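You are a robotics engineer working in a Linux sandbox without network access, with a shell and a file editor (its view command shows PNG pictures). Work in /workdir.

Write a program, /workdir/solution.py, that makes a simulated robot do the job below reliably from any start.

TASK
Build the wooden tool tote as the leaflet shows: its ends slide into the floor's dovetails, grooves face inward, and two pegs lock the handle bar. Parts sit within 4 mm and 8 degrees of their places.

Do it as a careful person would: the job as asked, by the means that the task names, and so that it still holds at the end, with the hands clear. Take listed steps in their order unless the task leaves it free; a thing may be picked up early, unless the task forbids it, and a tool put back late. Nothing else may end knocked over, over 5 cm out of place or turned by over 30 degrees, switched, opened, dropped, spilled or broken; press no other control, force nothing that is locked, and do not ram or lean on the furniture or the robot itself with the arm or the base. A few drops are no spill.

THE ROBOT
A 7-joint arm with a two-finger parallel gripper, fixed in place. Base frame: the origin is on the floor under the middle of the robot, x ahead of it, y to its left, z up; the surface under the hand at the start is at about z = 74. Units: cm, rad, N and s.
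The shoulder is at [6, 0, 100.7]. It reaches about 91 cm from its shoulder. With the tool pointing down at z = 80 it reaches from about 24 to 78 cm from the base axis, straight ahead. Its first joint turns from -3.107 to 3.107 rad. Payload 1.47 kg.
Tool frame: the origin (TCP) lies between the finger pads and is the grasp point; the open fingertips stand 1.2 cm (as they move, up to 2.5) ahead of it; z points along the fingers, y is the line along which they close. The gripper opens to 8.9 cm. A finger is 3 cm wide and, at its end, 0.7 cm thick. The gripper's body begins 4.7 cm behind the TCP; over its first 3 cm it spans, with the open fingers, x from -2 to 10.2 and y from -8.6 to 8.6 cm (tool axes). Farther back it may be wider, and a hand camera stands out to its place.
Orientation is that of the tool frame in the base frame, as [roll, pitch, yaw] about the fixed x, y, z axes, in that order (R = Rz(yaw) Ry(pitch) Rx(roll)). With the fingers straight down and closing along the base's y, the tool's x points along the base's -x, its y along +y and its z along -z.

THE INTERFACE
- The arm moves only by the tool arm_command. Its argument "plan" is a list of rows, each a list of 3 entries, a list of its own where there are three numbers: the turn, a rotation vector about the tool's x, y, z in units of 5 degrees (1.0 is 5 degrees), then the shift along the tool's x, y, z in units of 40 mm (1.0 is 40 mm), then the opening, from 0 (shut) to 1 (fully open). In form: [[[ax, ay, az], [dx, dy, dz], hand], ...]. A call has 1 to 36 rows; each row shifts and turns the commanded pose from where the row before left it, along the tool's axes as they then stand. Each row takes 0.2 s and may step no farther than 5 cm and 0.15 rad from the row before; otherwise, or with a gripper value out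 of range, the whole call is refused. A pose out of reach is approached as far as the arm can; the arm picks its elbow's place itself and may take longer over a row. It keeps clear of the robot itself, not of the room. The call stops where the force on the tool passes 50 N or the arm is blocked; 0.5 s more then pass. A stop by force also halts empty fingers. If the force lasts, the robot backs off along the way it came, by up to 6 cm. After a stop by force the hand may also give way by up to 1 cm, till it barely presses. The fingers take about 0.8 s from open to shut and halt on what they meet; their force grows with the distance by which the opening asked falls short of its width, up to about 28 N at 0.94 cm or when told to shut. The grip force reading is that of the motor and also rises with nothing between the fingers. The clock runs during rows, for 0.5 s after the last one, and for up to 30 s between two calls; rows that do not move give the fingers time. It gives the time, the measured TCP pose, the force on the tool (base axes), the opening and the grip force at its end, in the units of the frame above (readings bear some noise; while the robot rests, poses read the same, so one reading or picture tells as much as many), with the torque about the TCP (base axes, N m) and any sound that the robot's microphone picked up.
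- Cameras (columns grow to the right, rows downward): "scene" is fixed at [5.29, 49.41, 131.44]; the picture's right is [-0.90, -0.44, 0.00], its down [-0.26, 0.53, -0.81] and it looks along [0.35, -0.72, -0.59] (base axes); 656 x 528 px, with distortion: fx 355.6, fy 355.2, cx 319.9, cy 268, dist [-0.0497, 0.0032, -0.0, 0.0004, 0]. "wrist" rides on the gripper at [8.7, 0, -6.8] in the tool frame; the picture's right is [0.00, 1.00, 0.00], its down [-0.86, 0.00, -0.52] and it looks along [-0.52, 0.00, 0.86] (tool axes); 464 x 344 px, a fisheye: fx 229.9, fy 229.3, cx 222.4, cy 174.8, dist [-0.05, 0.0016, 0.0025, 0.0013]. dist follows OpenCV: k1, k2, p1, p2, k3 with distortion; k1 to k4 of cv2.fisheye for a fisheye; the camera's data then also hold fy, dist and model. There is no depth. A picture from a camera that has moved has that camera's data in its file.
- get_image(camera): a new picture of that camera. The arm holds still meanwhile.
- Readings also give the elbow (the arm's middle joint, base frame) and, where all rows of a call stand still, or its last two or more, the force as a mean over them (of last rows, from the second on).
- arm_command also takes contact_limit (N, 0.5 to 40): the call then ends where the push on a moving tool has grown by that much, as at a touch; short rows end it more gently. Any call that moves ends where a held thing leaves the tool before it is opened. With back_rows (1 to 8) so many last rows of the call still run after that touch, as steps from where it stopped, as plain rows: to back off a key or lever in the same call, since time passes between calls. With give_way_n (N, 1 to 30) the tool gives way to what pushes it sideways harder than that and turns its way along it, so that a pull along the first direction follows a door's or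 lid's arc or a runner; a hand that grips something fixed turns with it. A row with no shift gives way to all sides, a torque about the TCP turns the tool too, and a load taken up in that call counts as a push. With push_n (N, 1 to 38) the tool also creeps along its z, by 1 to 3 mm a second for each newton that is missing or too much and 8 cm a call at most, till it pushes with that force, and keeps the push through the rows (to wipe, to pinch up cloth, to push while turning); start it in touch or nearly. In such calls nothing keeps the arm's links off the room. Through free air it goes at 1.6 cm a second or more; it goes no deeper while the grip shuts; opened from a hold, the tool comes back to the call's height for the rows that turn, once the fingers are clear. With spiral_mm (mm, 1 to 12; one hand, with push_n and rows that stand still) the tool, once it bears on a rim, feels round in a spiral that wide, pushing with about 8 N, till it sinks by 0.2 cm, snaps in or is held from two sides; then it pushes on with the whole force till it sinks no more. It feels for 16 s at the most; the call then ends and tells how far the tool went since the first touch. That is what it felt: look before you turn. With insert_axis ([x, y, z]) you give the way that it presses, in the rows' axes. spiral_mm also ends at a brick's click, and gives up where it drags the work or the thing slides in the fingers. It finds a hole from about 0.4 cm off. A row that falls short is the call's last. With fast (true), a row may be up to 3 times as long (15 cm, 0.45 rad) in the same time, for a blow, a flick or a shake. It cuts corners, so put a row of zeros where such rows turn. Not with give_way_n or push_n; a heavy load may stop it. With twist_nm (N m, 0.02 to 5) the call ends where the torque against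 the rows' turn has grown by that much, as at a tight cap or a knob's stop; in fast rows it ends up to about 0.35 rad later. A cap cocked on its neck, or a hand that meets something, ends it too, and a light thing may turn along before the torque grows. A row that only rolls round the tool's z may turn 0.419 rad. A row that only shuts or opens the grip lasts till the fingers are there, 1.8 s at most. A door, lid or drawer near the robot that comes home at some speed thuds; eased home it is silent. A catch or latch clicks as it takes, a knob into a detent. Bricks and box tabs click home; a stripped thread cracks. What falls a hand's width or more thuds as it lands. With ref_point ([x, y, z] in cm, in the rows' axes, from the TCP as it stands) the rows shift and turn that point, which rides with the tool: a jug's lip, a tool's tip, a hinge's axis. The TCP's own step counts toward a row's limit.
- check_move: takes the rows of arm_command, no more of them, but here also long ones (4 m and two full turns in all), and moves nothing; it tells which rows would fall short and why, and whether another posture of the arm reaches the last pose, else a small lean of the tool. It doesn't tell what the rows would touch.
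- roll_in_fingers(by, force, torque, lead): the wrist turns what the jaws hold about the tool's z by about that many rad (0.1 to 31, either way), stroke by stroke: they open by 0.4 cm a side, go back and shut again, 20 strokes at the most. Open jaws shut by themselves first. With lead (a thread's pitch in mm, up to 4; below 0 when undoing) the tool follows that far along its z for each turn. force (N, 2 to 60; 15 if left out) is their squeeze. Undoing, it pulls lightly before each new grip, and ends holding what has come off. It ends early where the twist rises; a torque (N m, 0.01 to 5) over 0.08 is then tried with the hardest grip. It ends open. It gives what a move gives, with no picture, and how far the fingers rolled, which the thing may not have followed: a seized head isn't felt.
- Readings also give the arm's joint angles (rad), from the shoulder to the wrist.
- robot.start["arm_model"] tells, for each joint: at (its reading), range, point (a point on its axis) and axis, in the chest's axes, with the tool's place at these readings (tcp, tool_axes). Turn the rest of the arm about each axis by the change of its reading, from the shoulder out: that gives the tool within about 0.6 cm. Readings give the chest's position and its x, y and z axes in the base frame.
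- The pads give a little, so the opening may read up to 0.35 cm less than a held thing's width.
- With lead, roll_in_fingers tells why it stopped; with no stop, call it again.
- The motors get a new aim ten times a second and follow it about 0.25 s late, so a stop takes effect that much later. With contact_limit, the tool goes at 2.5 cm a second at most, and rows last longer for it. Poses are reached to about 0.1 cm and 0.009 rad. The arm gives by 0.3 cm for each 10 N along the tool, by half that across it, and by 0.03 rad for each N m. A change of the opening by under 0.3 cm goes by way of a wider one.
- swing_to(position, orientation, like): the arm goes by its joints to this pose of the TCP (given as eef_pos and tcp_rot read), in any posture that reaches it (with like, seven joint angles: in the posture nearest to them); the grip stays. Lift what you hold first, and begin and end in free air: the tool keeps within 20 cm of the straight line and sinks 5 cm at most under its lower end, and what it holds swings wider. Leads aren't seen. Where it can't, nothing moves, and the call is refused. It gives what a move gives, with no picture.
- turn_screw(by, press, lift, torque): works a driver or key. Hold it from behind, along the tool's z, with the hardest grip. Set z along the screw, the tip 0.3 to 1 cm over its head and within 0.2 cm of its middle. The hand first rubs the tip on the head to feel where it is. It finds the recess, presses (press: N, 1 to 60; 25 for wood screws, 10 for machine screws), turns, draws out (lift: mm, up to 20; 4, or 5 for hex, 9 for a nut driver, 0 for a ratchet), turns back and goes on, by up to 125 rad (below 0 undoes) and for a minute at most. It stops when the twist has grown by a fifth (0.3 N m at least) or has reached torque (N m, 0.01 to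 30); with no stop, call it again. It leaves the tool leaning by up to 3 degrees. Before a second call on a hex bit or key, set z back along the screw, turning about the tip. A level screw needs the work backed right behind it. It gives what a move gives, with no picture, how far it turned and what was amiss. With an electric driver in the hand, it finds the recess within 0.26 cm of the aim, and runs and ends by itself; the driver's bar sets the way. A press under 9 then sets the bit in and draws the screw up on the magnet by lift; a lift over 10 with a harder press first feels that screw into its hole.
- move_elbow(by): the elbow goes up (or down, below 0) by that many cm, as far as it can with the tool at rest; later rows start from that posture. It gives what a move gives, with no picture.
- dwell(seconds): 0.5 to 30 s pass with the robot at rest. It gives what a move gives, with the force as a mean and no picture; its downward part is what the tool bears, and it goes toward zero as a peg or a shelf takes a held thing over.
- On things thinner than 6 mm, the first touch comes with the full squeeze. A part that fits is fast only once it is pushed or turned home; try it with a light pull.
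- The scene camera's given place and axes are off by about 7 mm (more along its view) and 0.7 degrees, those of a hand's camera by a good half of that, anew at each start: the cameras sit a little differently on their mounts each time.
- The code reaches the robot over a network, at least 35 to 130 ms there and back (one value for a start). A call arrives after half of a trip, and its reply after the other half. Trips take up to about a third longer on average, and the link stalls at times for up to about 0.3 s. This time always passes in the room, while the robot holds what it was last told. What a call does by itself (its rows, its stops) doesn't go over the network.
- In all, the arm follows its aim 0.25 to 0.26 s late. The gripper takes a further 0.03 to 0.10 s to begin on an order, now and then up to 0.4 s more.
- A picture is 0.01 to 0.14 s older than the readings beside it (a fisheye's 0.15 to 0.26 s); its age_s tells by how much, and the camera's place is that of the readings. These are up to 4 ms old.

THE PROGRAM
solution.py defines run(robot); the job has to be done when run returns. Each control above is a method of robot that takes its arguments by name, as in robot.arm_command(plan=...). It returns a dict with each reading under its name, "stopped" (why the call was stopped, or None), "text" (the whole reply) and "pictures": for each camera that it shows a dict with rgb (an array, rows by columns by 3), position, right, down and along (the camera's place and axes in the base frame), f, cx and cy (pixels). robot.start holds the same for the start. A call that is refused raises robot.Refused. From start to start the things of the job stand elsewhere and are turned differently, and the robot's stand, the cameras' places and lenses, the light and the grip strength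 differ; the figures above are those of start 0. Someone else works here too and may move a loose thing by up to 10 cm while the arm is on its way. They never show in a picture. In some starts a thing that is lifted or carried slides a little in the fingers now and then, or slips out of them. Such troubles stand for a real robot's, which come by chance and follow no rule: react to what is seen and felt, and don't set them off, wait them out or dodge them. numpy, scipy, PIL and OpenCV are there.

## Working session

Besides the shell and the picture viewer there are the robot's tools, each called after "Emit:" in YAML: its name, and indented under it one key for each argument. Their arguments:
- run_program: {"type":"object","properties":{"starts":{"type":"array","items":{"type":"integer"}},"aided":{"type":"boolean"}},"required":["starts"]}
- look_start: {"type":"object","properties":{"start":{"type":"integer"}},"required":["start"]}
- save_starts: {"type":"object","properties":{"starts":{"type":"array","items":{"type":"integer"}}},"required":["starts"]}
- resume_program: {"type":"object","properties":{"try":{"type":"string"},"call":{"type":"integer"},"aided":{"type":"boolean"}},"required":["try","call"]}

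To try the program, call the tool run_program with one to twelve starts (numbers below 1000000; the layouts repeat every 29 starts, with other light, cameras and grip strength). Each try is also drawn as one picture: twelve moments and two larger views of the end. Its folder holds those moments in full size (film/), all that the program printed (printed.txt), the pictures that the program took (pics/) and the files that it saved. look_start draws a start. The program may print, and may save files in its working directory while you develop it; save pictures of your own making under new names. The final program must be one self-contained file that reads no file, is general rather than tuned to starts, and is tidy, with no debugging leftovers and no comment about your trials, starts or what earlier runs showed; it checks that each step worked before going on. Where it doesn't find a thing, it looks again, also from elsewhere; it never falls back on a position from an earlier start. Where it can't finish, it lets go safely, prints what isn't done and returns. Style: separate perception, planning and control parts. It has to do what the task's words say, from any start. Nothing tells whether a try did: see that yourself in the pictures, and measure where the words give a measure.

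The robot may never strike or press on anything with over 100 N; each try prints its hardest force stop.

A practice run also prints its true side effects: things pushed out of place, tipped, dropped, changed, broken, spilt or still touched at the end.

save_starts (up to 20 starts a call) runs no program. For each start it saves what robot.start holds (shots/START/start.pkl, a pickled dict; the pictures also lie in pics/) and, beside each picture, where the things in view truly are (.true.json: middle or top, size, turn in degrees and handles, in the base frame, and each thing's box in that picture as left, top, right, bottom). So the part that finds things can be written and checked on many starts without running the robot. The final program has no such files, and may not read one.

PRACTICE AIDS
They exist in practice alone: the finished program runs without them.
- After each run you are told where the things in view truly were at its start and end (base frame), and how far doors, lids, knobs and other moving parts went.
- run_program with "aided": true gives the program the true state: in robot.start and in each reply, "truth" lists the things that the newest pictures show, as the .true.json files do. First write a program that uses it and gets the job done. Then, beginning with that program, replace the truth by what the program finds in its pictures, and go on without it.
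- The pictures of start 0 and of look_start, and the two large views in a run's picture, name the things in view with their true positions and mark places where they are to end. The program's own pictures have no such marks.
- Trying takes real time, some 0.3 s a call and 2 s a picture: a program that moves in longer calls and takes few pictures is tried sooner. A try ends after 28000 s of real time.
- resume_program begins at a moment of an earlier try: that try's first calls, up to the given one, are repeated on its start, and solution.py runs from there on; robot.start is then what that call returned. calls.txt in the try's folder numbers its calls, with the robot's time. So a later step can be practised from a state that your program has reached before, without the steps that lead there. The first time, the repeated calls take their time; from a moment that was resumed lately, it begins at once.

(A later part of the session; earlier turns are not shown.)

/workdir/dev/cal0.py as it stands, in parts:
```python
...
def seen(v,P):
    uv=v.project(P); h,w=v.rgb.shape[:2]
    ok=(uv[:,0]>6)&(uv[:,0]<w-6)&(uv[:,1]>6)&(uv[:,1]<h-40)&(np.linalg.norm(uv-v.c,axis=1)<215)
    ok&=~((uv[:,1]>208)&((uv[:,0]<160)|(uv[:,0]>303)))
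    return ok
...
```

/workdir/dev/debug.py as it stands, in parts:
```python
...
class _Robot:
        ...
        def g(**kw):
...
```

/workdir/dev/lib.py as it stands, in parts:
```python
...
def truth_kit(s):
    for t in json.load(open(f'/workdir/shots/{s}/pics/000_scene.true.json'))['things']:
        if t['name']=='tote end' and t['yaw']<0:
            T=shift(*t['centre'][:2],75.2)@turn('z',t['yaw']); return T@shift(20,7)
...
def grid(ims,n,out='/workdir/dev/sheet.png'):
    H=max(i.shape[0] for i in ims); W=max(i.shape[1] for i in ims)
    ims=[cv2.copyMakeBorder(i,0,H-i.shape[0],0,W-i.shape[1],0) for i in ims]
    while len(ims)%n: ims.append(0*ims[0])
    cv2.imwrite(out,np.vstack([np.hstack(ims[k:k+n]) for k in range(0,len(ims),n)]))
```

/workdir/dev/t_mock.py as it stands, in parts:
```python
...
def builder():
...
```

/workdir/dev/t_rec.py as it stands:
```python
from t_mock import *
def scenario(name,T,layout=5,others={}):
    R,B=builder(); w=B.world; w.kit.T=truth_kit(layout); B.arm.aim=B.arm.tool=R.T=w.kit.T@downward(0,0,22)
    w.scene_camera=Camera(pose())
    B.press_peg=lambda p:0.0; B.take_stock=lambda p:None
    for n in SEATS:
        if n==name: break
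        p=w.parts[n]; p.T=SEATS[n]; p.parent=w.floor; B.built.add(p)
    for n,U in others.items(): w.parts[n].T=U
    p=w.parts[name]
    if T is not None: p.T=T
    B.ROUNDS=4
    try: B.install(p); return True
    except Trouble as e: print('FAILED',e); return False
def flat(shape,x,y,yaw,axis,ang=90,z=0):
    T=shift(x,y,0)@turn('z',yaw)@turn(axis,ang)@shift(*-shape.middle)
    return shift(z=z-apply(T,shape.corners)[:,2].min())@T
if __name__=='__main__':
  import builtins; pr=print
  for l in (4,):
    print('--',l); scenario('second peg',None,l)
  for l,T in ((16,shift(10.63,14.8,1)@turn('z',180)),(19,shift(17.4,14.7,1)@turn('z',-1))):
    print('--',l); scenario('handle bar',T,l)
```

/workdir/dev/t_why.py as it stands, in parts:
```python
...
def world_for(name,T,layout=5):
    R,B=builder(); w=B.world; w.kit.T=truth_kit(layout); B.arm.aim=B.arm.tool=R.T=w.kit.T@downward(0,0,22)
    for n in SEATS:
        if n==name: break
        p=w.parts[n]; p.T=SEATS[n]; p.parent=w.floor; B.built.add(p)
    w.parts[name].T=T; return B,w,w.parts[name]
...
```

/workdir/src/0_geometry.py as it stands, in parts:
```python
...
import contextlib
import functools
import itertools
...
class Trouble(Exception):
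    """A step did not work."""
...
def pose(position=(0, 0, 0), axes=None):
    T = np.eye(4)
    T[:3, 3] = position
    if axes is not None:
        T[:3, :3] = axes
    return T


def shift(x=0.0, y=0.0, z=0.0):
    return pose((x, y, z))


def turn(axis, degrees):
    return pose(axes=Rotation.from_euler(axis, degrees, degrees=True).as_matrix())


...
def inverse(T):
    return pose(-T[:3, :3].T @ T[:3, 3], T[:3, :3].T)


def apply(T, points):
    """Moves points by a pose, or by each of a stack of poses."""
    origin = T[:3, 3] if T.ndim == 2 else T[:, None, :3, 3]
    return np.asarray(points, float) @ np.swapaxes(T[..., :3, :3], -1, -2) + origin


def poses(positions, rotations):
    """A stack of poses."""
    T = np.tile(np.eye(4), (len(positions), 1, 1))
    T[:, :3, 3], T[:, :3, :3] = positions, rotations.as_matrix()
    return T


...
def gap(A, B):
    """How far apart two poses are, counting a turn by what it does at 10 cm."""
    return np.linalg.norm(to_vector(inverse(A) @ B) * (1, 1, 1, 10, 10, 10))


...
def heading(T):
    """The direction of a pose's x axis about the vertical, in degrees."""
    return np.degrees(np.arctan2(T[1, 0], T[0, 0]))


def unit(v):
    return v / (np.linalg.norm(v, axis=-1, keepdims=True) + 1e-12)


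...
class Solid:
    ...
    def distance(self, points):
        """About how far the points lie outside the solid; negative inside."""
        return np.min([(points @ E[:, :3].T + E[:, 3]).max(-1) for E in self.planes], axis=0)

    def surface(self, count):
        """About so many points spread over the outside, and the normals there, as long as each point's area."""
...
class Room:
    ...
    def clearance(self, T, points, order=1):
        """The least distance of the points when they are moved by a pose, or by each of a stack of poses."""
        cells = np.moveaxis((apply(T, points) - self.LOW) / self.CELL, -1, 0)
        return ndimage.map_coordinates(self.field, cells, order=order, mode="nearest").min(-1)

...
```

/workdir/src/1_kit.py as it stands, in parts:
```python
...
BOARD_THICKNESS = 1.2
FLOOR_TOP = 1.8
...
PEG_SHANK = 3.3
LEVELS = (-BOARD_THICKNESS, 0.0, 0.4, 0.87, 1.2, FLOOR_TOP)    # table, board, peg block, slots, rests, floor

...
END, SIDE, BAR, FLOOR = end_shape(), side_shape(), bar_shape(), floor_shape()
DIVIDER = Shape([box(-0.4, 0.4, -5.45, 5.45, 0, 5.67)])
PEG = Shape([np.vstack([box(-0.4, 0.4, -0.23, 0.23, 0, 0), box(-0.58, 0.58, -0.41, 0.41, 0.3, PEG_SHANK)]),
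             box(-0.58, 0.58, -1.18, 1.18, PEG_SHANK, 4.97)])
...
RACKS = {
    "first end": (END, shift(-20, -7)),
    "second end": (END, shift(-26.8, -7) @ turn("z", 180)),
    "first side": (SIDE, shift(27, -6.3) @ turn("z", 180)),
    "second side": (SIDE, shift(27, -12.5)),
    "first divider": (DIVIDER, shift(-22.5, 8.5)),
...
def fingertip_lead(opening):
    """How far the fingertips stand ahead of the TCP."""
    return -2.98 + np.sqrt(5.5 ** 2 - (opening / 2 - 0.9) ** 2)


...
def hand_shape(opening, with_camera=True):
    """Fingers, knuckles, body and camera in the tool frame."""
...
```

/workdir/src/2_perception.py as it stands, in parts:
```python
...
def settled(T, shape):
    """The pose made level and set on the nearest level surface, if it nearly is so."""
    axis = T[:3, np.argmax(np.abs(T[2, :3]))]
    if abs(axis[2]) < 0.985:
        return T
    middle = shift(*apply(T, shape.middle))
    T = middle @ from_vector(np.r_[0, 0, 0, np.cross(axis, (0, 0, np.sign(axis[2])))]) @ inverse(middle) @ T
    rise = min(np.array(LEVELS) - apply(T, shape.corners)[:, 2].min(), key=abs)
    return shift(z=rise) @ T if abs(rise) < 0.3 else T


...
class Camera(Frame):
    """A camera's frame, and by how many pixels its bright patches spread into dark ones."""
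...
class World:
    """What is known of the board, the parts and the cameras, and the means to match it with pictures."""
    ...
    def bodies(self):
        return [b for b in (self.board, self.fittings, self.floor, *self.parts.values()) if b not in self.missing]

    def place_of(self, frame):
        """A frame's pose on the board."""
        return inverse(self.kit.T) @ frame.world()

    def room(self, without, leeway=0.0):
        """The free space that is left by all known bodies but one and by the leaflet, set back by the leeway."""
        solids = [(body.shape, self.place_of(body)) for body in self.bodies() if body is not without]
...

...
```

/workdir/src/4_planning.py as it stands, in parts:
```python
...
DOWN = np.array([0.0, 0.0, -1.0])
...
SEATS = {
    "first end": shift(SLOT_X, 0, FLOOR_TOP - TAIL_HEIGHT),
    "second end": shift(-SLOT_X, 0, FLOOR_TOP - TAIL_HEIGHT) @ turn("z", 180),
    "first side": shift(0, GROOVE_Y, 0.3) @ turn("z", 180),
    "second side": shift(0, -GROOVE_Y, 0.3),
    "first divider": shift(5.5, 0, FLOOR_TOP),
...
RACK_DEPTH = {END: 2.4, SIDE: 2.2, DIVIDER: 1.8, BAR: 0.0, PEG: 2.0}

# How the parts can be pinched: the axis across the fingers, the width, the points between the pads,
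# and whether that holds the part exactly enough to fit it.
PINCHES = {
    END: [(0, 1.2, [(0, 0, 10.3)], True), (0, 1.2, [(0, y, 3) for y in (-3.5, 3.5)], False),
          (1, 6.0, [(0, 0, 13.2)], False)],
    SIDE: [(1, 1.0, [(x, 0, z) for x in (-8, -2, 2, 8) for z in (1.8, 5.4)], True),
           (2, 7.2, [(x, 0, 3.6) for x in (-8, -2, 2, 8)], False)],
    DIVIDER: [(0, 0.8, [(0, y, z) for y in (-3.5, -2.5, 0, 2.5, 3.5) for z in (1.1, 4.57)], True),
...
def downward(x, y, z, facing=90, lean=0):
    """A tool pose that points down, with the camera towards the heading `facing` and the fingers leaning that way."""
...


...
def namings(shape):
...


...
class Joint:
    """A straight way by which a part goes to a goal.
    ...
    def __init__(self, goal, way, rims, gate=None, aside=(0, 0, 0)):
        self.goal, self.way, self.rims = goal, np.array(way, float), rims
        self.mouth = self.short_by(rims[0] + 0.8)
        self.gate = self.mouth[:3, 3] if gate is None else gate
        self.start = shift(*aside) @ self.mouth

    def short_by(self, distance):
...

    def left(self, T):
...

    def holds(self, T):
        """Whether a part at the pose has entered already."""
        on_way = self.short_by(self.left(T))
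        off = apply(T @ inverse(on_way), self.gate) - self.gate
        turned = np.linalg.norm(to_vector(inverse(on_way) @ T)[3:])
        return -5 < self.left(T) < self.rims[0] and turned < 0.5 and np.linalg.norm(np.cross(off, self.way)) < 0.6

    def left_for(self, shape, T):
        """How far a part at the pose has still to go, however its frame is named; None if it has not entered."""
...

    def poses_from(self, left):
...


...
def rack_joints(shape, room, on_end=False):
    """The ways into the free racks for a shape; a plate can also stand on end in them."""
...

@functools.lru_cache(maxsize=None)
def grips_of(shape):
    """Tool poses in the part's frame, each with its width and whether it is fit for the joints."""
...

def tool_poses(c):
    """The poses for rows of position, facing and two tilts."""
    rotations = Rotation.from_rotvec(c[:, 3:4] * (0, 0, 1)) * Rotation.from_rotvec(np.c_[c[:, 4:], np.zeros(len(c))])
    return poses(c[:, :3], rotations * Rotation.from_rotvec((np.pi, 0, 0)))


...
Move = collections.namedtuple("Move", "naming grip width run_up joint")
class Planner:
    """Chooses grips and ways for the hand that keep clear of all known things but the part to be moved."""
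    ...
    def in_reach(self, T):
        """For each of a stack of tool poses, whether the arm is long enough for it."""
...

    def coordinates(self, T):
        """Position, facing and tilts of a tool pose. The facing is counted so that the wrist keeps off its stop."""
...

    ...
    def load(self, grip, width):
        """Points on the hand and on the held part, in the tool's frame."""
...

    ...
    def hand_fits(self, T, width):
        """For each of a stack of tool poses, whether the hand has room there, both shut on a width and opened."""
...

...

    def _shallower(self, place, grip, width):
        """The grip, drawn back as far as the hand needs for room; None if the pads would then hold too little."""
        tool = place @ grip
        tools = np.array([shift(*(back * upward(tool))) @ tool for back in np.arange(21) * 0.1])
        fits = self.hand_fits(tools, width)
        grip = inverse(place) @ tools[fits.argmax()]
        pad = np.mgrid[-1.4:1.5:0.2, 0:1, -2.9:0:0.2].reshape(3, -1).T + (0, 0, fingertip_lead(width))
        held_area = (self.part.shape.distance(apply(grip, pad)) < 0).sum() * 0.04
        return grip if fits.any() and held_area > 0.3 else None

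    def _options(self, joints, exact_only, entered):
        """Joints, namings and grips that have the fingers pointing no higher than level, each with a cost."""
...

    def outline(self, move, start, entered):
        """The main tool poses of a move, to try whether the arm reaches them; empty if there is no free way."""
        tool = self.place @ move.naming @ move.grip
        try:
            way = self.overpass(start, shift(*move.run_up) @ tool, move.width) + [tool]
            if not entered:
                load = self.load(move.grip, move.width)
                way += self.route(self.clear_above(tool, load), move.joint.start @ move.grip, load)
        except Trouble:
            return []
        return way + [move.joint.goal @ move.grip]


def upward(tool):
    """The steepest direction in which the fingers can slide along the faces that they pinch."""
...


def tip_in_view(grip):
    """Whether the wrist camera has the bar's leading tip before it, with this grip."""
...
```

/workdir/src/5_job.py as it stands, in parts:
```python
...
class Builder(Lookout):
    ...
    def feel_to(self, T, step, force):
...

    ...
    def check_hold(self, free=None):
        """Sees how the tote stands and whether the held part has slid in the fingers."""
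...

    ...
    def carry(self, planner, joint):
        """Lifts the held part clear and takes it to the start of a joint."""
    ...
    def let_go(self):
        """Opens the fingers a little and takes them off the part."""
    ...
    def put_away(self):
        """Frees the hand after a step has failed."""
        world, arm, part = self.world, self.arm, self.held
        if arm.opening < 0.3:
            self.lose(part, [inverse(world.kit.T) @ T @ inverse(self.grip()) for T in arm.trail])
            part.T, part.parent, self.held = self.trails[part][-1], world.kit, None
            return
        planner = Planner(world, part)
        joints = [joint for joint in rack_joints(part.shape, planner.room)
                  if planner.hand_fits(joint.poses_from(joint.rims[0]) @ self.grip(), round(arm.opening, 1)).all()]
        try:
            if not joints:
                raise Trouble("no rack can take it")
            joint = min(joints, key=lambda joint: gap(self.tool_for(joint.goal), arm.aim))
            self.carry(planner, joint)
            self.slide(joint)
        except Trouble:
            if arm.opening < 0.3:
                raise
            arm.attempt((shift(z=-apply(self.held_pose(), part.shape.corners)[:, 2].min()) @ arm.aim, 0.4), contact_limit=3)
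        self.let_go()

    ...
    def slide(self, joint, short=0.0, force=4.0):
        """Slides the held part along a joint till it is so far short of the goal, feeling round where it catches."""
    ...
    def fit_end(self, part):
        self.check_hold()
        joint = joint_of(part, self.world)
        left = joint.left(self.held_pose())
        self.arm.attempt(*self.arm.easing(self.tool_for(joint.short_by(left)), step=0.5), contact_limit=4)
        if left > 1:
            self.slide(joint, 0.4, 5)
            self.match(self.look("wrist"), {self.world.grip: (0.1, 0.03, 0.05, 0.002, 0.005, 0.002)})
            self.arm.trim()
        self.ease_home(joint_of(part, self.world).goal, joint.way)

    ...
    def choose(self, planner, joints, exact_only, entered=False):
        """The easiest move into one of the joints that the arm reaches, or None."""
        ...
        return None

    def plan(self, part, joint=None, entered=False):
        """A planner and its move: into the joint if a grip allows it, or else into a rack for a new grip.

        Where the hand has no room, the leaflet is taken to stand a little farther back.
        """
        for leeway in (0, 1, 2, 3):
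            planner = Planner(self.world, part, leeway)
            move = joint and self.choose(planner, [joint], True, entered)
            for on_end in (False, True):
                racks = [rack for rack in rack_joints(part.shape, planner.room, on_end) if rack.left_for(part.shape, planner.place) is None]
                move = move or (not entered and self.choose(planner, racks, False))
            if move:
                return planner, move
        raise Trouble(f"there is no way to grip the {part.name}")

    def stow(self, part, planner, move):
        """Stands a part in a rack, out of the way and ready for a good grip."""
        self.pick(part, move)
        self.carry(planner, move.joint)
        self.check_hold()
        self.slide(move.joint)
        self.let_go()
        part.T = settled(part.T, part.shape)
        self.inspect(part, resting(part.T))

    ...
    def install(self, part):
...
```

```bash
cd /workdir && for r in 012_start4 014_start7; do echo $r; grep -E "^ *5[2-6] " runs/$r/out.txt | cut -c1-330; done; echo; grep -E "^ *12[2-7] " runs/012_start2/out.txt | cut -c1-400; grep -h -o "{'heard[^}]*" runs/*/out.txt | cut -c1-60 | sort | uniq -c
```

```text
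012_start4
 53 120.8 pick<fit_side          n14 at [25.07 -6.07  6.61] e[  0.08   0.23   0.01 |   3    2    3] F [ 0.7  0.4 -0.7] M [-0.03 -0.03  0.01] w 2.36 co=5   
 54 122.0 set_opening<pick       n1  at [25.09 -6.18  6.58] e[  0.09   0.11  -0.02 |  -3    1    1] F [-0.2 -3.2  0.8] M [-0.13  0.01 -0.01] w 1.00   {'mean force': [-1.61, -1.55, 0.6]} 
 55 124.3 lift<fit_side          n8  at [25.17 -5.92  9.56] e[  0.09   0.27  -0.02 |   7    1    2] F [-0.1  0.6 -0.9] M [-0.05  0.04 -0.03] w 1.00 co=8   
 56 127.4 carry<fit_side         n30 at [19.84  7.23 16.15] e[ 21.78   1.57   1.27 |   4    6   10] F [-2.9 -0.4  0.2] M [-0.02 -0.22 -0.01] w 0.00  stopped in row 13: the held thing left the tool {'heard': 'thud', 'stopped in row 13': 'the held thing left the tool; the commanded pose is now the measured one'} [ 0.7  0.6 -0.   1
014_start7
 53 115.8 pick<fit_side          n15 at [25.   -6.19  6.43] e[  0.03   0.10  -0.17 |  -2    3   -1] F [-0.1 -0.6  0.5] M [0.01 0.01 0.02] w 2.35 co=5   
 54 116.9 set_opening<pick       n1  at [25.01 -6.23  6.42] e[  0.03   0.05  -0.18 |  -2    4   -1] F [ 0.1 -1.1 -0.2] M [-0.04 -0.04  0.  ] w 1.00    
 55 119.1 lift<fit_side          n8  at [25.09 -6.16  9.14] e[  0.09   0.07  -0.28 |  -3   -1    1] F [ 1.  -1.6 -1.7] M [-0.12 -0.04  0.04] w 1.00 co=8   
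 56 123.4 carry<fit_side         n28 at [ 1.68  6.84 14.5 ] e[  3.67   1.23  -0.23 |  -7   -9    4] F [-1.1  0.2  0.1] M [ 0.01 -0.11  0.01] w 0.01  stopped in row 19: the held thing left the tool  

122 275.5 hover<pick             n21 at [ 2.86 11.44  7.23] e[ -0.13  -0.37   0.03 |   1    0   -1] F [-0.6  0.7  0. ] M [-0.01 -0.01  0.03] w 3.31   {'mean force': [0.1, -0.18, -0.54]} [ 0.7  0.7  0.2  1.5 -0.1  1.  -1.5]
124 278.5 pick<fit_bar           n11 at [ 2.99 11.68  4.2 ] e[ -0.06  -0.09  -0.00 |   1    1   -0] F [0.7 0.1 0.3] M [ 0.01  0.   -0.01] w 3.31 co=5   
125 279.6 set_opening<pick       n1  at [ 2.99 11.7   4.22] e[ -0.06  -0.08   0.02 |  -0    1   -2] F [1.  0.4 0.1] M [ 0.   -0.08 -0.01] w 1.99   {'mean force': [-0.09, 0.05, 0.15]} 
126 281.6 lift<fit_bar           n7  at [ 2.84 11.59  6.43] e[ -0.15  -0.11  -0.09 |   0   -0    2] F [ 0.4  0.5 -1.2] M [-0.03 -0.04  0.01] w 1.99 co=8   
127 283.6 carry<fit_bar          n30 at [ 8.05 11.63 14.78] e[-23.12  11.68  -0.09 |   0   -2    3] F [ 1.8 -0.6  0.2] M [0.03 0.16 0.05] w 0.00  stopped in row 8: the held thing left the tool {'stopped in row 8': 'the held thing left the tool; the commanded pose is now the measured one'} [ 0.6  0.6  0.2  1.4 -0.1  1.1 -1.6]
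      1 {'heard': 'thud', 'stopped in row 13': 'the held thing left 
```

```bash
cd /workdir/dev && cat > t_why2.py <<'E'
from t_why import *
def detail(name,T,W,on_end=False,layout=5):
    B,w,p=world_for(name,T,layout); P=Planner(w,p); seen=set()
    for _,joint,naming,grip,width in sorted(P._options(rack_joints(p.shape,P.room,on_end),False,False),key=lambda o:o[0]):
        if width!=W: continue
        place=P.place@naming; skin=np.vstack([hand_shape(o).skin for o in (width,min(width+1.3,8.92))]); f=skin[:,2]>-2
        tool=place@grip; tools=np.array([shift(*(b*upward(tool)))@tool for b in np.arange(21)*.1]); g=(shift(z=.5)@joint.goal@grip)[None]
        cf,cb=P.room.clearance(tools,skin[f]),P.room.clearance(tools,skin[~f]); k=np.argmax(cf>.12)
        pad = np.mgrid[-1.4:1.5:0.2, 0:1, -2.9:0:0.2].reshape(3, -1).T + (0, 0, fingertip_lead(width))
        area=(p.shape.distance(apply(inverse(place)@tools[k],pad))<0).sum()*.04
        a,b=P.coordinates(tool),P.coordinates(g[0]); key=tuple(np.degrees(np.r_[a[3:],b[3:]]).round())
        if key in seen: continue
        seen.add(key)
        print('pick f%4.0f t%3.0f back %.1f cf %.2f cb %5.2f reach %d area %.2f | goal (%5.1f %5.1f %4.1f) f%4.0f t%3.0f cf %5.2f cb %5.2f reach %d'%(*np.degrees(a[[3,5]]),k*.1,cf[k],cb[k],P.in_reach(tools)[k],area,*b[:3],*np.degrees(b[[3,5]]),P.room.clearance(g,skin[f])[0],P.room.clearance(g,skin[~f])[0],P.in_reach(g)[0]))
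        if len(seen)>17: break
detail('first peg',flat(PEG,19,2,30,'y'),2.36)
detail('first divider',flat(DIVIDER,-21,1,80,'y'),5.67,True)
E
python3 t_why2.py
```

```text
pick f  30 t 45 back 1.6 cf 0.20 cb  0.06 reach 1 area 0.76 | goal ( 24.1   6.0  6.2) f  -0 t-45 cf  0.92 cb -0.17 reach 1
pick f  30 t 30 back 1.4 cf 0.14 cb -0.07 reach 1 area 0.80 | goal ( 23.9   6.0  6.0) f  -0 t-60 cf  0.91 cb -0.57 reach 1
pick f  30 t 60 back 1.6 cf 0.19 cb -1.53 reach 0 area 0.80 | goal ( 24.3   6.0  6.4) f   0 t-30 cf  1.06 cb  1.35 reach 1
pick f  30 t 45 back 1.6 cf 0.20 cb  0.06 reach 1 area 0.76 | goal ( 25.9   6.0  6.2) f 180 t-45 cf  0.92 cb  1.92 reach 1
pick f  30 t 30 back 1.4 cf 0.14 cb -0.07 reach 1 area 0.80 | goal ( 26.1   6.0  6.0) f 180 t-60 cf  0.91 cb  1.15 reach 1
pick f  30 t 60 back 1.6 cf 0.19 cb -1.53 reach 0 area 0.80 | goal ( 25.7   6.0  6.4) f 180 t-30 cf  1.06 cb  2.59 reach 1
pick f 210 t-45 back 1.6 cf 0.20 cb -0.24 reach 1 area 0.76 | goal ( 24.1   6.0  6.2) f 180 t 45 cf  0.92 cb -0.43 reach 1
pick f  30 t 15 back 1.2 cf 0.21 cb  0.96 reach 1 area 1.16 | goal ( 23.7   6.0  5.6) f   0 t-75 cf  1.04 cb -0.58 reach 1
pick f 210 t-45 back 1.6 cf 0.20 cb -0.24 reach 1 area 0.76 | goal ( 25.9   6.0  6.2) f   0 t 45 cf  0.92 cb  1.92 reach 1
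pick f 210 t-30 back 1.4 cf 0.14 cb  0.82 reach 1 area 0.80 | goal ( 23.9   6.0  6.0) f 180 t 60 cf  0.91 cb -0.57 reach 1
pick f 210 t-30 back 1.4 cf 0.14 cb  0.82 reach 1 area 0.80 | goal ( 26.1   6.0  6.0) f   0 t 60 cf  0.91 cb  0.39 reach 1
pick f  30 t 75 back 1.4 cf 0.12 cb -1.80 reach 0 area 1.20 | goal ( 24.7   6.0  6.6) f   0 t-15 cf  1.33 cb  3.00 reach 1
pick f 210 t-60 back 1.6 cf 0.19 cb -0.22 reach 0 area 0.80 | goal ( 25.7   6.0  6.4) f   0 t 30 cf  1.06 cb  2.59 reach 1
pick f 210 t-60 back 1.6 cf 0.19 cb -0.22 reach 0 area 0.80 | goal ( 24.3   6.0  6.4) f 180 t 30 cf  1.06 cb -0.08 reach 1
pick f  30 t 15 back 1.2 cf 0.21 cb  0.96 reach 1 area 1.16 | goal ( 26.3   6.0  5.6) f 180 t-75 cf  1.04 cb -0.19 reach 0
pick f  30 t 75 back 1.4 cf 0.12 cb -1.80 reach 0 area 1.20 | goal ( 25.3   6.0  6.6) f 180 t-15 cf  1.33 cb  2.99 reach 1
pick f 210 t-15 back 1.2 cf 0.21 cb -0.10 reach 1 area 1.16 | goal ( 23.7   6.0  5.6) f 180 t 75 cf  1.04 cb -1.80 reach 1
pick f 210 t-15 back 1.2 cf 0.21 cb -0.10 reach 1 area 1.16 | goal ( 26.3   6.0  5.6) f   0 t 75 cf  1.04 cb -1.80 reach 0
pick f 170 t-45 back 0.0 cf -0.49 cb -0.58 reach 1 area 3.16 | goal (-23.2   8.5  6.7) f 180 t 45 cf  2.27 cb  2.88 reach 1
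pick f 170 t 45 back 0.0 cf -0.49 cb -0.49 reach 1 area 3.16 | goal (-21.8   8.5  6.7) f 180 t-45 cf  2.27 cb  0.29 reach 1
pick f 170 t-60 back 0.0 cf -0.49 cb -0.57 reach 1 area 2.80 | goal (-23.0   8.5  6.9) f 180 t 30 cf  2.41 cb  3.00 reach 1
pick f 170 t 30 back 0.0 cf -0.48 cb  0.62 reach 1 area 2.72 | goal (-21.7   8.5  6.5) f 180 t-60 cf  2.26 cb -0.56 reach 1
pick f 170 t-30 back 1.6 cf 0.16 cb -0.51 reach 1 area 0.40 | goal (-23.3   8.5  6.5) f 180 t 60 cf  2.26 cb  0.96 reach 0
pick f 170 t 60 back 0.0 cf -0.49 cb -1.80 reach 0 area 2.80 | goal (-22.0   8.5  6.9) f 180 t-30 cf  2.41 cb  1.42 reach 1
pick f 170 t-45 back 0.0 cf -0.49 cb -0.59 reach 1 area 3.16 | goal (-21.8   8.5  6.7) f   0 t 45 cf  2.27 cb -0.09 reach 1
pick f -10 t 45 back 0.0 cf -0.49 cb -0.53 reach 1 area 3.16 | goal (-21.8   8.5  6.7) f 180 t-45 cf  2.27 cb  0.28 reach 1
pick f 170 t 45 back 0.0 cf -0.49 cb -0.49 reach 1 area 3.16 | goal (-23.2   8.5  6.7) f   0 t-45 cf  2.27 cb  2.72 reach 1
pick f 170 t-30 back 1.6 cf 0.16 cb -0.51 reach 1 area 0.40 | goal (-21.7   8.5  6.5) f   0 t 60 cf  2.26 cb -0.57 reach 1
pick f 170 t-60 back 0.0 cf -0.49 cb -0.57 reach 1 area 2.80 | goal (-22.0   8.5  6.9) f   0 t 30 cf  2.41 cb  0.32 reach 1
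pick f -10 t 45 back 0.0 cf -0.49 cb -0.53 reach 1 area 3.16 | goal (-23.2   8.5  6.7) f   0 t-45 cf  2.27 cb  2.72 reach 1
pick f -10 t-45 back 0.0 cf -0.49 cb -0.40 reach 1 area 3.16 | goal (-21.8   8.5  6.7) f   0 t 45 cf  2.27 cb -0.08 reach 1
pick f -10 t-45 back 0.0 cf -0.49 cb -0.40 reach 1 area 3.16 | goal (-23.2   8.5  6.7) f 180 t 45 cf  2.27 cb  2.88 reach 1
pick f 170 t 30 back 0.0 cf -0.48 cb  0.62 reach 1 area 2.72 | goal (-23.3   8.5  6.5) f  -0 t-60 cf  2.26 cb  1.52 reach 0
pick f -10 t 60 back 0.0 cf -0.49 cb -1.80 reach 1 area 2.80 | goal (-22.0   8.5  6.9) f 180 t-30 cf  2.41 cb  1.42 reach 1
pick f -10 t 30 back 1.6 cf 0.16 cb -0.24 reach 1 area 0.40 | goal (-21.7   8.5  6.5) f 180 t-60 cf  2.26 cb -0.57 reach 1
pick f 170 t 60 back 0.0 cf -0.49 cb -1.80 reach 0 area 2.80 | goal (-23.0   8.5  6.9) f   0 t-30 cf  2.41 cb  3.00 reach 1
```

```bash
cd /workdir/dev && cat > fall.py <<'E'
"""Offline stand-in for where parts land when they leave the fingers on their way."""
from t_rec import *
import warnings,io,contextlib; warnings.simplefilter('ignore')
class Fine(Room): CELL=0.2; RANGE=1.0; HIGH=np.array([54.,32.,18.])
def carries(layout):
    R,B=builder(); w=B.world; w.kit.T=truth_kit(layout); B.arm.aim=B.arm.tool=R.T=w.kit.T@downward(0,0,22); w.scene_camera=Camera(pose())
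    B.press_peg=lambda p:0.0; rec=collections.defaultdict(list); send=B.arm._send; on=[False]; carry=B.carry
    def c(*a): on[0]=True; carry(*a); on[0]=False
    def s(aims,**o):
        if on[0]:
            P=[inverse(w.kit.T)@T@inverse(B.grip()) for T in aims]; rec[B.held.name]+=list(zip(P,P[1:]))
        return send(aims,**o)
    B.carry=c; B.arm._send=s
    with contextlib.redirect_stdout(io.StringIO()):
        for n in SEATS: B.install(w.parts[n])
    return rec
def stage(name):
    w=World()
    for n in SEATS:
        if n==name: break
        w.parts[n].T=SEATS[n]
    return w
def fall(name,starts,rng,mu=0.5,T_end=1.1):
    w=stage(name); p=w.parts[name]; sh=p.shape
    room=Fine(-1.2,[(b.shape,w.place_of(b)) for b in w.bodies() if b is not p]); F=room.field; G=np.gradient(F,room.CELL)
    q=rng.uniform(sh.low,sh.high,(20000,3)); q=q[sh.distance(q)<0]; com=q.mean(0); q-=com
    I=np.eye(3)*(q**2).sum(1).mean()-q.T@q/len(q); Ii=np.linalg.inv(I)
    pts=np.unique(np.vstack([sh.corners,sh.points[::3 if sh is not PEG else 2],sh.surface(120 if sh is not PEG else 20)[0]]).round(3),axis=0)-com
    x=np.array([apply(a,com) for a,b in starts]); v=np.array([apply(b,com) for a,b in starts]); v=(v-x)/.2*0.8+rng.normal(size=x.shape)*1.5; v[:,2]=0
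    R=np.array([a[:3,:3] for a,b in starts]); om=rng.normal(size=x.shape)*.5; dt=2e-4; N=len(x)
    for it in range(int(T_end/dt)):
        if it%10==0:
            r=pts@R.transpose(0,2,1); c=np.clip(((r+x[:,None]-room.LOW)/room.CELL+.5).astype(int),0,np.array(F.shape)-1)
            ni,mi=np.nonzero(F[c[...,0],c[...,1],c[...,2]]<.6)
        r=np.einsum('nij,nj->ni',R[ni],pts[mi]); c=((r+x[ni]-room.LOW)/room.CELL).T
        d=-ndimage.map_coordinates(F,c,order=1,mode='nearest'); k=d>0; i=ni[k]; r=r[k]; d=d[k]; c=c[:,k]
        n=unit(np.stack([ndimage.map_coordinates(g,c,order=1,mode='nearest') for g in G],1)); cnt=np.bincount(i,minlength=N)[i]
        u=v[i]+np.cross(om[i],r); un=(u*n).sum(1); ut=u-un[:,None]*n
        fn=np.maximum(4e5*d-900*un,0)/cnt; f=fn[:,None]*n-unit(ut)*np.minimum(mu*fn,900*np.linalg.norm(ut,axis=1)/cnt)[:,None]
        A=np.zeros((N,3)); M=np.zeros((N,3)); np.add.at(A,i,f); np.add.at(M,i,np.cross(r,f))
        ob=np.einsum('nji,nj->ni',R,om); al=(np.einsum('nji,nj->ni',R,M)-np.cross(ob,ob@I))@Ii
        v+=dt*(A+(0,0,-981)); om+=dt*np.einsum('nij,nj->ni',R,al); x+=dt*v; R=Rotation.from_rotvec(om*dt).as_matrix()@R
    return [pose(a,b)@shift(*-com) for a,b in zip(x,R)],np.linalg.norm(v,axis=1)
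if __name__=='__main__':
    rng=np.random.default_rng(0); out={}
    recs=[carries(l) for l in (5,4)]
    for name in SEATS:
        t=time.time(); starts=[]
        for rec in recs:
            way=rec[name]; starts+=[way[k] for k in np.linspace(4,len(way)-1,20).astype(int)]
        T,v=fall(name,starts,rng); out[name]=list(zip([5]*20+[4]*20,[a for a,b in starts],T))
        print(name,len(way),'moving',(v>2).sum(),'%.0fs'%(time.time()-t),flush=True)
    pickle.dump(out,open('falls.pkl','wb'))
E
python3 fall.py
```

```text
first end 36 moving 3 3s
second end 28 moving 3 3s
first side 48 moving 1 5s
second side 40 moving 2 6s
first divider 43 moving 1 3s
second divider 41 moving 2 4s
third divider 44 moving 4 3s
handle bar 39 moving 0 6s
first peg 34 moving 1 3s
second peg 51 moving 1 3s
```

```bash
cd /workdir/dev && cat > fall_plot.py <<'E'
from fall import *
D=pickle.load(open('falls.pkl','rb')); ims=[]; S=8
def px(p): return np.c_[(p[:,0]+48)*S,(24-p[:,1])*S].astype(np.int32)
for name,items in D.items():
    im=np.full((48*S,96*S,3),255,np.uint8); w=stage(name)
    for b in w.bodies():
        if b.name!=name:
            for c in b.shape.pieces: cv2.polylines(im,[cv2.convexHull(px(apply(b.T,c)))],True,(150,150,150))
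    sh=w.parts[name].shape; thin=np.argmin(sh.size)
    for l,a,T in items:
        up=abs(T[2,thin]); col=(0,150,0) if up>.97 else (255,0,0) if up<.2 else (0,0,255)
        cv2.circle(im,tuple(px(apply(a,[sh.middle]))[0]),2,(0,0,0),-1)
        cv2.polylines(im,[cv2.convexHull(px(apply(T,sh.corners)))],True,col)
    cv2.putText(im,name,(5,15),0,.6,(0,0,0)); ims.append(im)
grid(ims,2)
E
python3 fall_plot.py
```

```text
(no output)
```

View /workdir/dev/sheet.png

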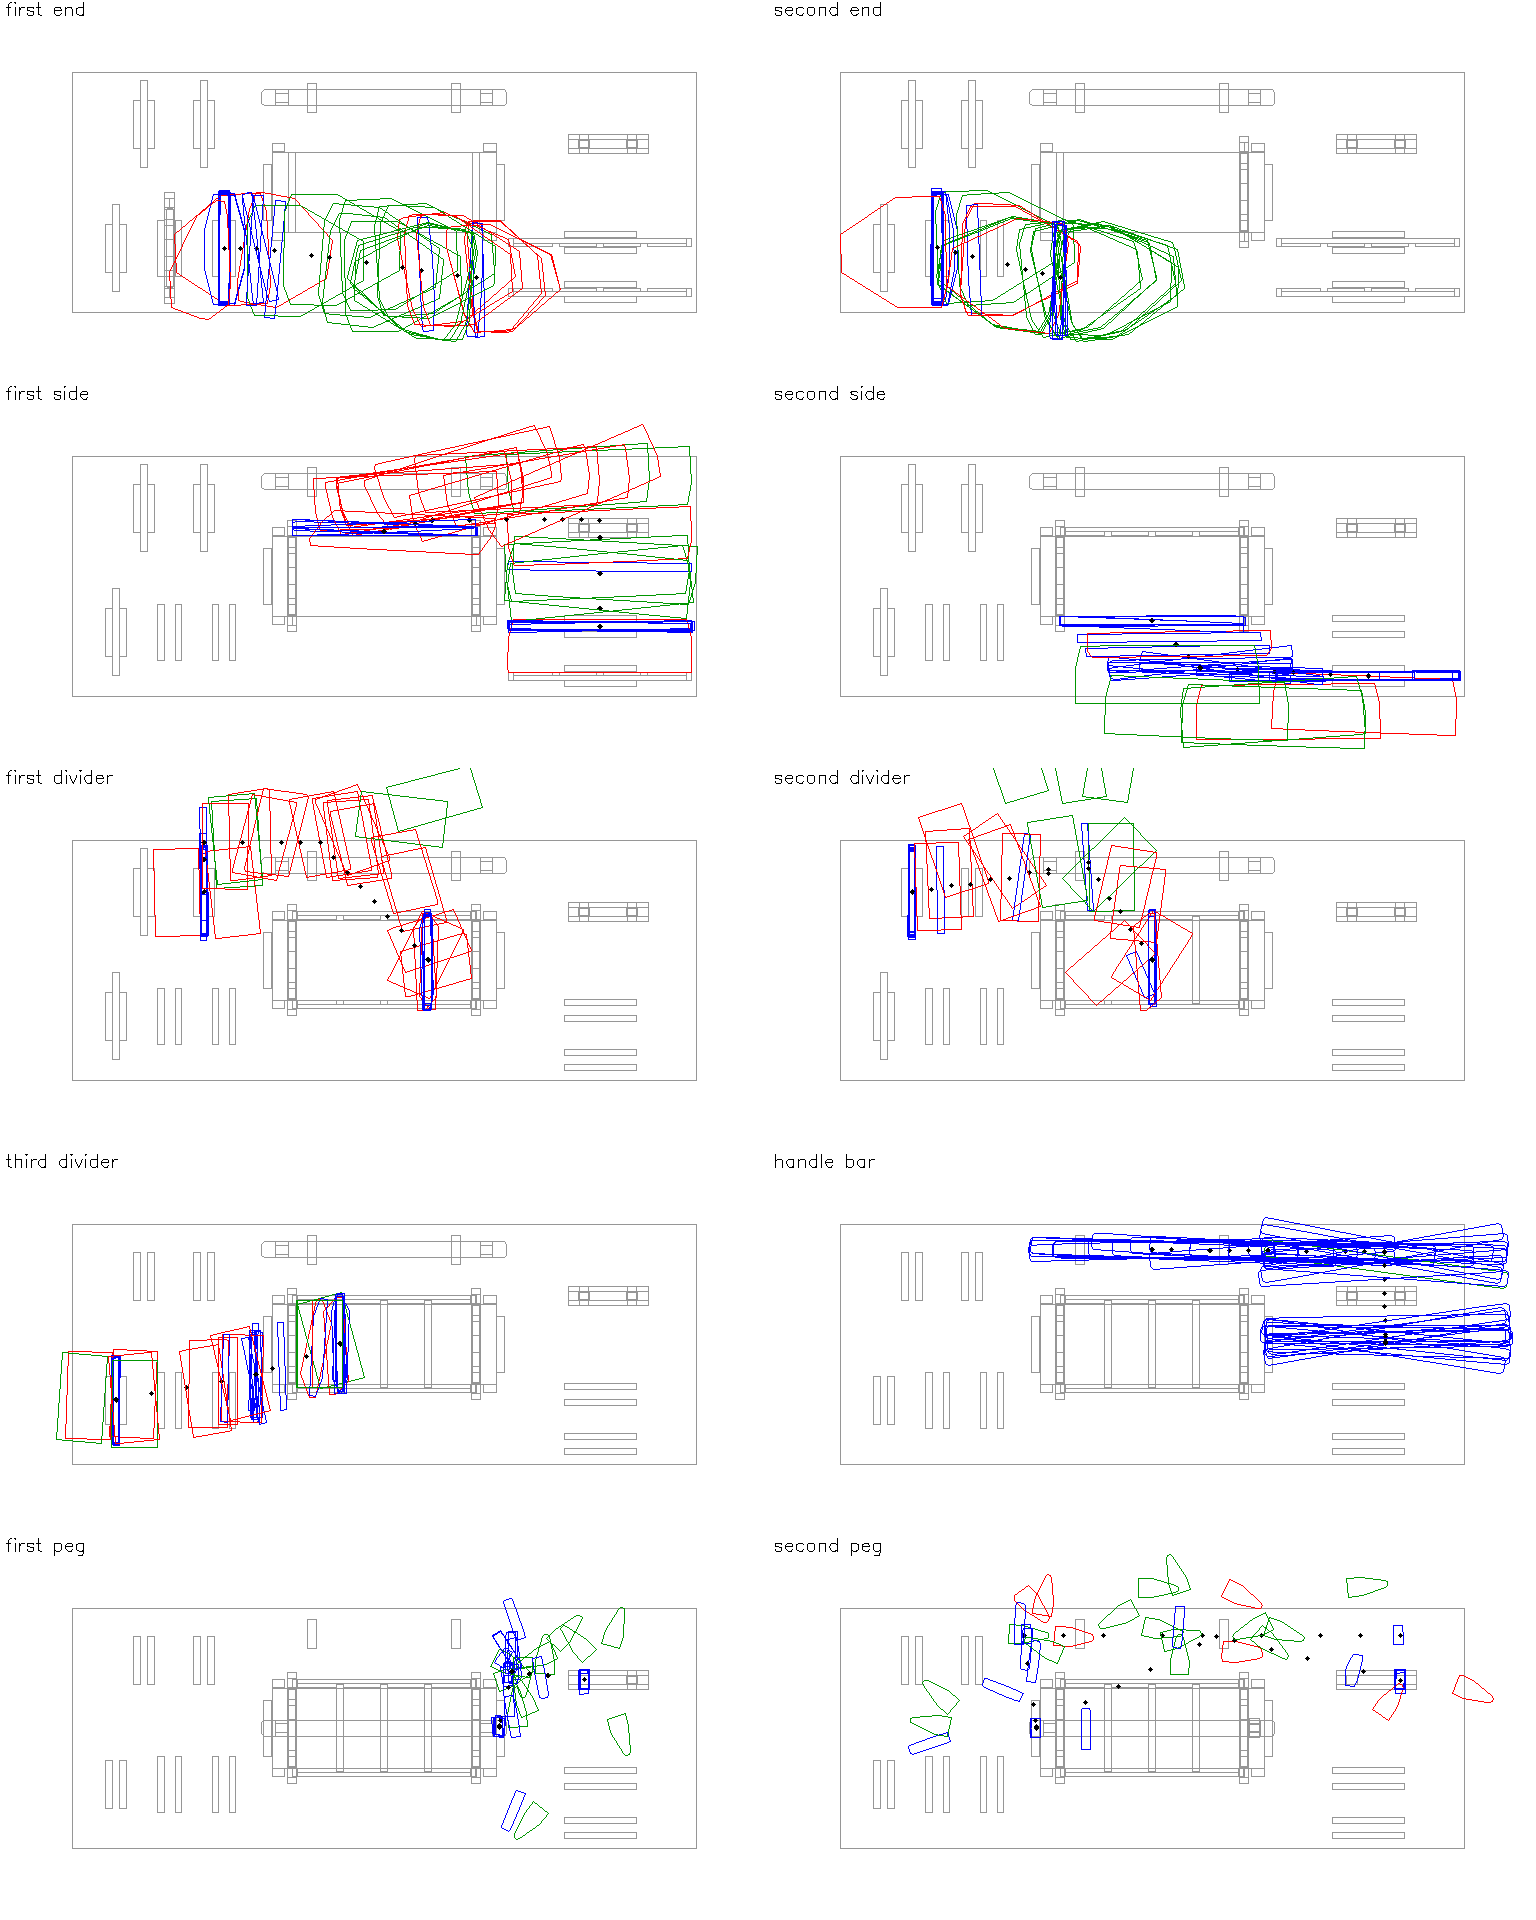

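```bash
cd /workdir && cp -r src dev/src_019 && python3 - <<'E'
def sub(p,a,b):
    s=open(p).read(); assert s.count(a)==1,(p,a,s.count(a)); open(p,'w').write(s.replace(a,b))
def between(p,a,b,new):
    s=open(p).read(); i=s.index(a); j=s.index(b,i); open(p,'w').write(s[:i]+new+s[j:])
P='src/4_planning.py'
between(P,'@functools.lru_cache(maxsize=None)\ndef grips_of','def tool_poses','''def lying_joints(shape, room):
    """The ways to lay a part flat: on top of an empty rack, where the fingers get well round it, or on the board."""
    spots = [(*rack[:2, 3], RACK_DEPTH[kind], heading(rack) + 90 * (kind is not SIDE), 180)
             for kind, rack in RACKS.values() if kind in (END, SIDE, DIVIDER) and shape in (SIDE, DIVIDER)]
    spots += [(x, y, z, 0, 45) for x, y, z in OPEN_SPOTS]
    joints = []
    for (x, y, z, along, step), face in itertools.product(spots, (90, -90)):
        flat = turn("x", face) if shape is SIDE else turn("z", 90) @ turn("y", face)
        for yaw in range(0, 360, step):
            goal = shift(x, y, z + shape.size.min() / 2) @ turn("z", along + yaw) @ flat @ shift(*-shape.middle)
            if room.clearance(shift(z=0.6) @ goal, shape.skin) > 0.5:
                joints.append(Joint(goal, DOWN, ()))
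    return joints


@functools.lru_cache(maxsize=None)
def grips_of(shape):
    """For each pinch, a stack of tool poses in the part's frame, the width and whether it is fit for the joints."""
    grips = []
    for axis, width, points, exact in PINCHES[shape]:
        closing, depth = [turn("z", -90), pose(), turn("x", 90)][axis], shift(z=1.2 - fingertip_lead(width))
        grips.append((np.array([shift(*point) @ closing @ turn("y", angle) @ turn("z", flip) @ depth
                                for point, angle, flip in itertools.product(points, range(0, 360, 15), (0, 180))]),
                      width, exact))
    return grips


''')
sub(P,'''# How the parts can be pinched''','''# Where there is room to lay a part down: x, y and the level.
OPEN_SPOTS = [(0, 0, FLOOR_TOP), (-3, -11, 0), (-3, 11, 0), (26, 0, 0), (-27, 1, 0), (27, 11, 0)]

# How the parts can be pinched''')
sub(P,'''        self.mouth = self.short_by(rims[0] + 0.8)''','''        self.depth = max(rims, default=0)
        self.mouth = self.short_by(self.depth + 0.8)''')
sub(P,'''-5 < self.left(T) < self.rims[0] and''','''-5 < self.left(T) < self.depth and''')
between(P,'    def _shallower(','    def outline(','''    def _drawn_back(self, tools, width):
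        """Those of the tool poses for which the hand finds room within 2 cm, each drawn back as far as it needs."""
        ways = np.array([upward(T) for T in tools]).reshape(-1, 3)
        raised = poses(2 * ways, Rotation.identity()) @ tools
        fits = self.hand_fits(raised, width)
        tools, ways, raised = tools[fits], ways[fits], raised[fits]
        for step in (2, 1, 0.5, 0.25, 0.125, 0.06):
            lower = poses(-step * ways, Rotation.identity()) @ raised
            better = self.hand_fits(lower, width) & (lower[:, 2, 3] > tools[:, 2, 3] - 1e-6)
            raised[better] = lower[better]
        return raised

    @functools.cached_property
    def holds(self):
        """For each pinch, the grips that the hand can take on the part where it is, with enough of it on the pads."""
        holds = []
        for grips, width, exact in grips_of(self.part.shape):
            tools = self.place @ grips
            grips = inverse(self.place) @ self._drawn_back(tools[tools[:, 2, 2] < 0.05], width)
            pad = np.mgrid[-1.45:1.5:0.1, 0:1, -2.95:0:0.1].reshape(3, -1).T + (0, 0, fingertip_lead(width))
            areas = (self.part.shape.distance(apply(grips, pad)) < 0).sum(1) * 0.01
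            holds.append((grips[areas > 0.3], areas[areas > 0.3], width, exact))
        return holds

    def _options(self, joints, exact_only, entered):
        """Joints, namings and grips with which the hand has room at both ends of the way, each with a cost."""
        shape = self.part.shape
        for joint, naming, (grips, areas, width, exact) in itertools.product(joints, namings(shape), self.holds):
            place, grips = self.place @ naming, inverse(naming) @ grips
            if (exact_only and not exact) or (entered and not joint.holds(place)):
                continue
            index = np.flatnonzero((joint.goal @ grips)[:, 2, 2] < 0.05)
            for i in index[self.hand_fits(joint.goal @ grips[index], width)]:
                grip, tools = grips[i], (place @ grips[i], joint.goal @ grips[i])
                lever = sum(np.linalg.norm((T[:3, :3] @ (apply(grip, (0, 0, 1.2)) - shape.middle))[:2])
                            for T in (place, joint.goal))
                cost = sum(map(self._strain, tools)) + (0.02 + 0.04 / areas[i] ** 2) * lever + 0.01 * gap(*tools)
                yield cost + 0.5 * (shape is BAR and not tip_in_view(grip)), joint, naming, grip, width

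    def moves(self, joints, exact_only, entered=False):
        """The ways to take the part into one of the joints, the easiest first."""
        for _, joint, naming, grip, width in sorted(self._options(joints, exact_only, entered), key=lambda o: o[0]):
            place = self.place @ naming
            if self.hand_fits(joint.poses_from(joint.left(place if entered else joint.mouth)) @ grip, width).all():
                run_up = self.run_up(place, grip, width)
                if run_up is not None and self.run_up(joint.goal, grip, width) is not None:
                    yield Move(naming, grip, width, run_up, joint)

    def supposing(self, place):
        """A planner for the part at another place."""
        other = copy.copy(self)
        other.place = place
        vars(other).pop("holds", None)
        return other

''')
sub('src/0_geometry.py','import functools','import copy\nimport functools')
sub('src/2_perception.py','''    rise = min(np.array(LEVELS) - apply(T, shape.corners)[:, 2].min(), key=abs)''','''    rise = min(np.array(LEVELS) - apply(T, shape.corners)[:, 2].min(), key=abs)''')
sub('src/1_kit.py','''LEVELS = (-BOARD_THICKNESS, 0.0, 0.4, 0.87, 1.2, FLOOR_TOP)    # table, board, peg block, slots, rests, floor''','''LEVELS = (-BOARD_THICKNESS, 0.0, 0.4, 0.87, 1.2, FLOOR_TOP, 2.2, 2.4)    # table, board and the tops of what is on it''')
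J='src/5_job.py'
between(J,'    def plan(self','    def stow(','''    def choose_rack(self, planner):
        """The easiest move into another rack, if need be with the part on end; or None."""
        shape = planner.part.shape
        for on_end in (False, True):
            racks = [rack for rack in rack_joints(shape, planner.room, on_end) if rack.left_for(shape, planner.place) is None]
            move = self.choose(planner, racks, False)
            if move:
                return move
        return None

    def choose_detour(self, planner):
        """A move that lays the part down where it can be gripped for a rack; or None."""
        for joint in lying_joints(planner.part.shape, planner.room):
            move = self.choose(planner, [joint], False)
            if move and self.choose_rack(planner.supposing(joint.goal)):
                return move
        return None

    def plan(self, part, joint=None, entered=False):
        """A planner and its move: into the joint if a grip allows it, or else to a place for a better grip.

        Where the hand has no room, the leaflet is taken to stand a little farther back.
        """
        for leeway in (0, 1, 2, 3):
            planner = Planner(self.world, part, leeway)
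            move = joint and self.choose(planner, [joint], True, entered)
            if not move and not entered:
                move = self.choose_rack(planner) or self.choose_detour(planner)
            if move:
                return planner, move
        raise Trouble(f"there is no way to grip the {part.name}")

''')
sub(J,'''        self.check_hold()
        self.slide(move.joint)
        self.let_go()''','''        self.check_hold()
        if move.joint.rims:
            self.slide(move.joint)
        else:
            self.feel_to(move.joint.goal, 0.15, 3)
        self.let_go()''')
sub(J,'joint.poses_from(joint.rims[0]) @ self.grip()','joint.poses_from(joint.depth) @ self.grip()')
E
cd dev && python3 t_mock.py 2>&1 | grep -v "leans\|proud\|review" | head -20
```

```text
21 first end exact  w1.2 (-20.0 -7.0 11.6 f90 t0,0) -> (11.5 0.0 12.6 f90 t0,0) 0.4s
57 second end exact  w1.2 (-26.8 -7.0 11.6 f90 t0,-0) -> (-11.5 0.0 12.6 f90 t-0,-0) 0.4s
91 first side exact  w1.0 (29.0 -6.3 6.7 f-0 t-0,0) -> (2.0 5.6 7.1 f-0 t-0,0) 1.0s
131 second side exact  w1.0 (29.0 -12.5 6.7 f0 t-0,-0) -> (2.0 -5.6 7.1 f-0 t-0,-0) 0.5s
170 first divider exact  w0.8 (-22.5 5.4 5.7 f90 t0,-30) -> (5.5 -3.1 7.6 f90 t0,-30) 0.9s
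200 second divider exact  w0.8 (-30.0 8.5 5.9 f90 t0,0) -> (-0.0 -0.0 7.8 f90 t0,0) 1.0s
228 third divider exact  w0.8 (-33.5 -10.1 5.7 f90 t0,-30) -> (-5.5 -3.1 7.6 f90 t0,-30) 1.3s
258 handle bar exact  w2.0 (3.0 11.8 4.1 f0 t-0,-0) -> (14.5 -0.0 14.8 f-0 t-0,-0) 0.5s
304 handle bar exact entered w2.0 (3.5 -0.0 14.0 f180 t0,0) -> (-8.0 -0.0 14.2 f180 t-0,0) 0.4s
349 first peg exact  w1.2 (25.0 6.0 6.5 f90 t0,0) -> (12.8 -0.0 18.1 f90 t0,0) 0.4s
Trouble with the first peg: it is not in its hole.
392 first peg exact  None 0.0s
392 first peg stow  None 0.0s
392 first peg stow  None 0.0s
392 first peg stow  None 0.0s
392 first peg stow  None 0.0s
392 first peg stow  None 0.0s
392 first peg stow  None 0.0s
392 first peg stow  None 0.0s
392 first peg stow  None 0.0s
```

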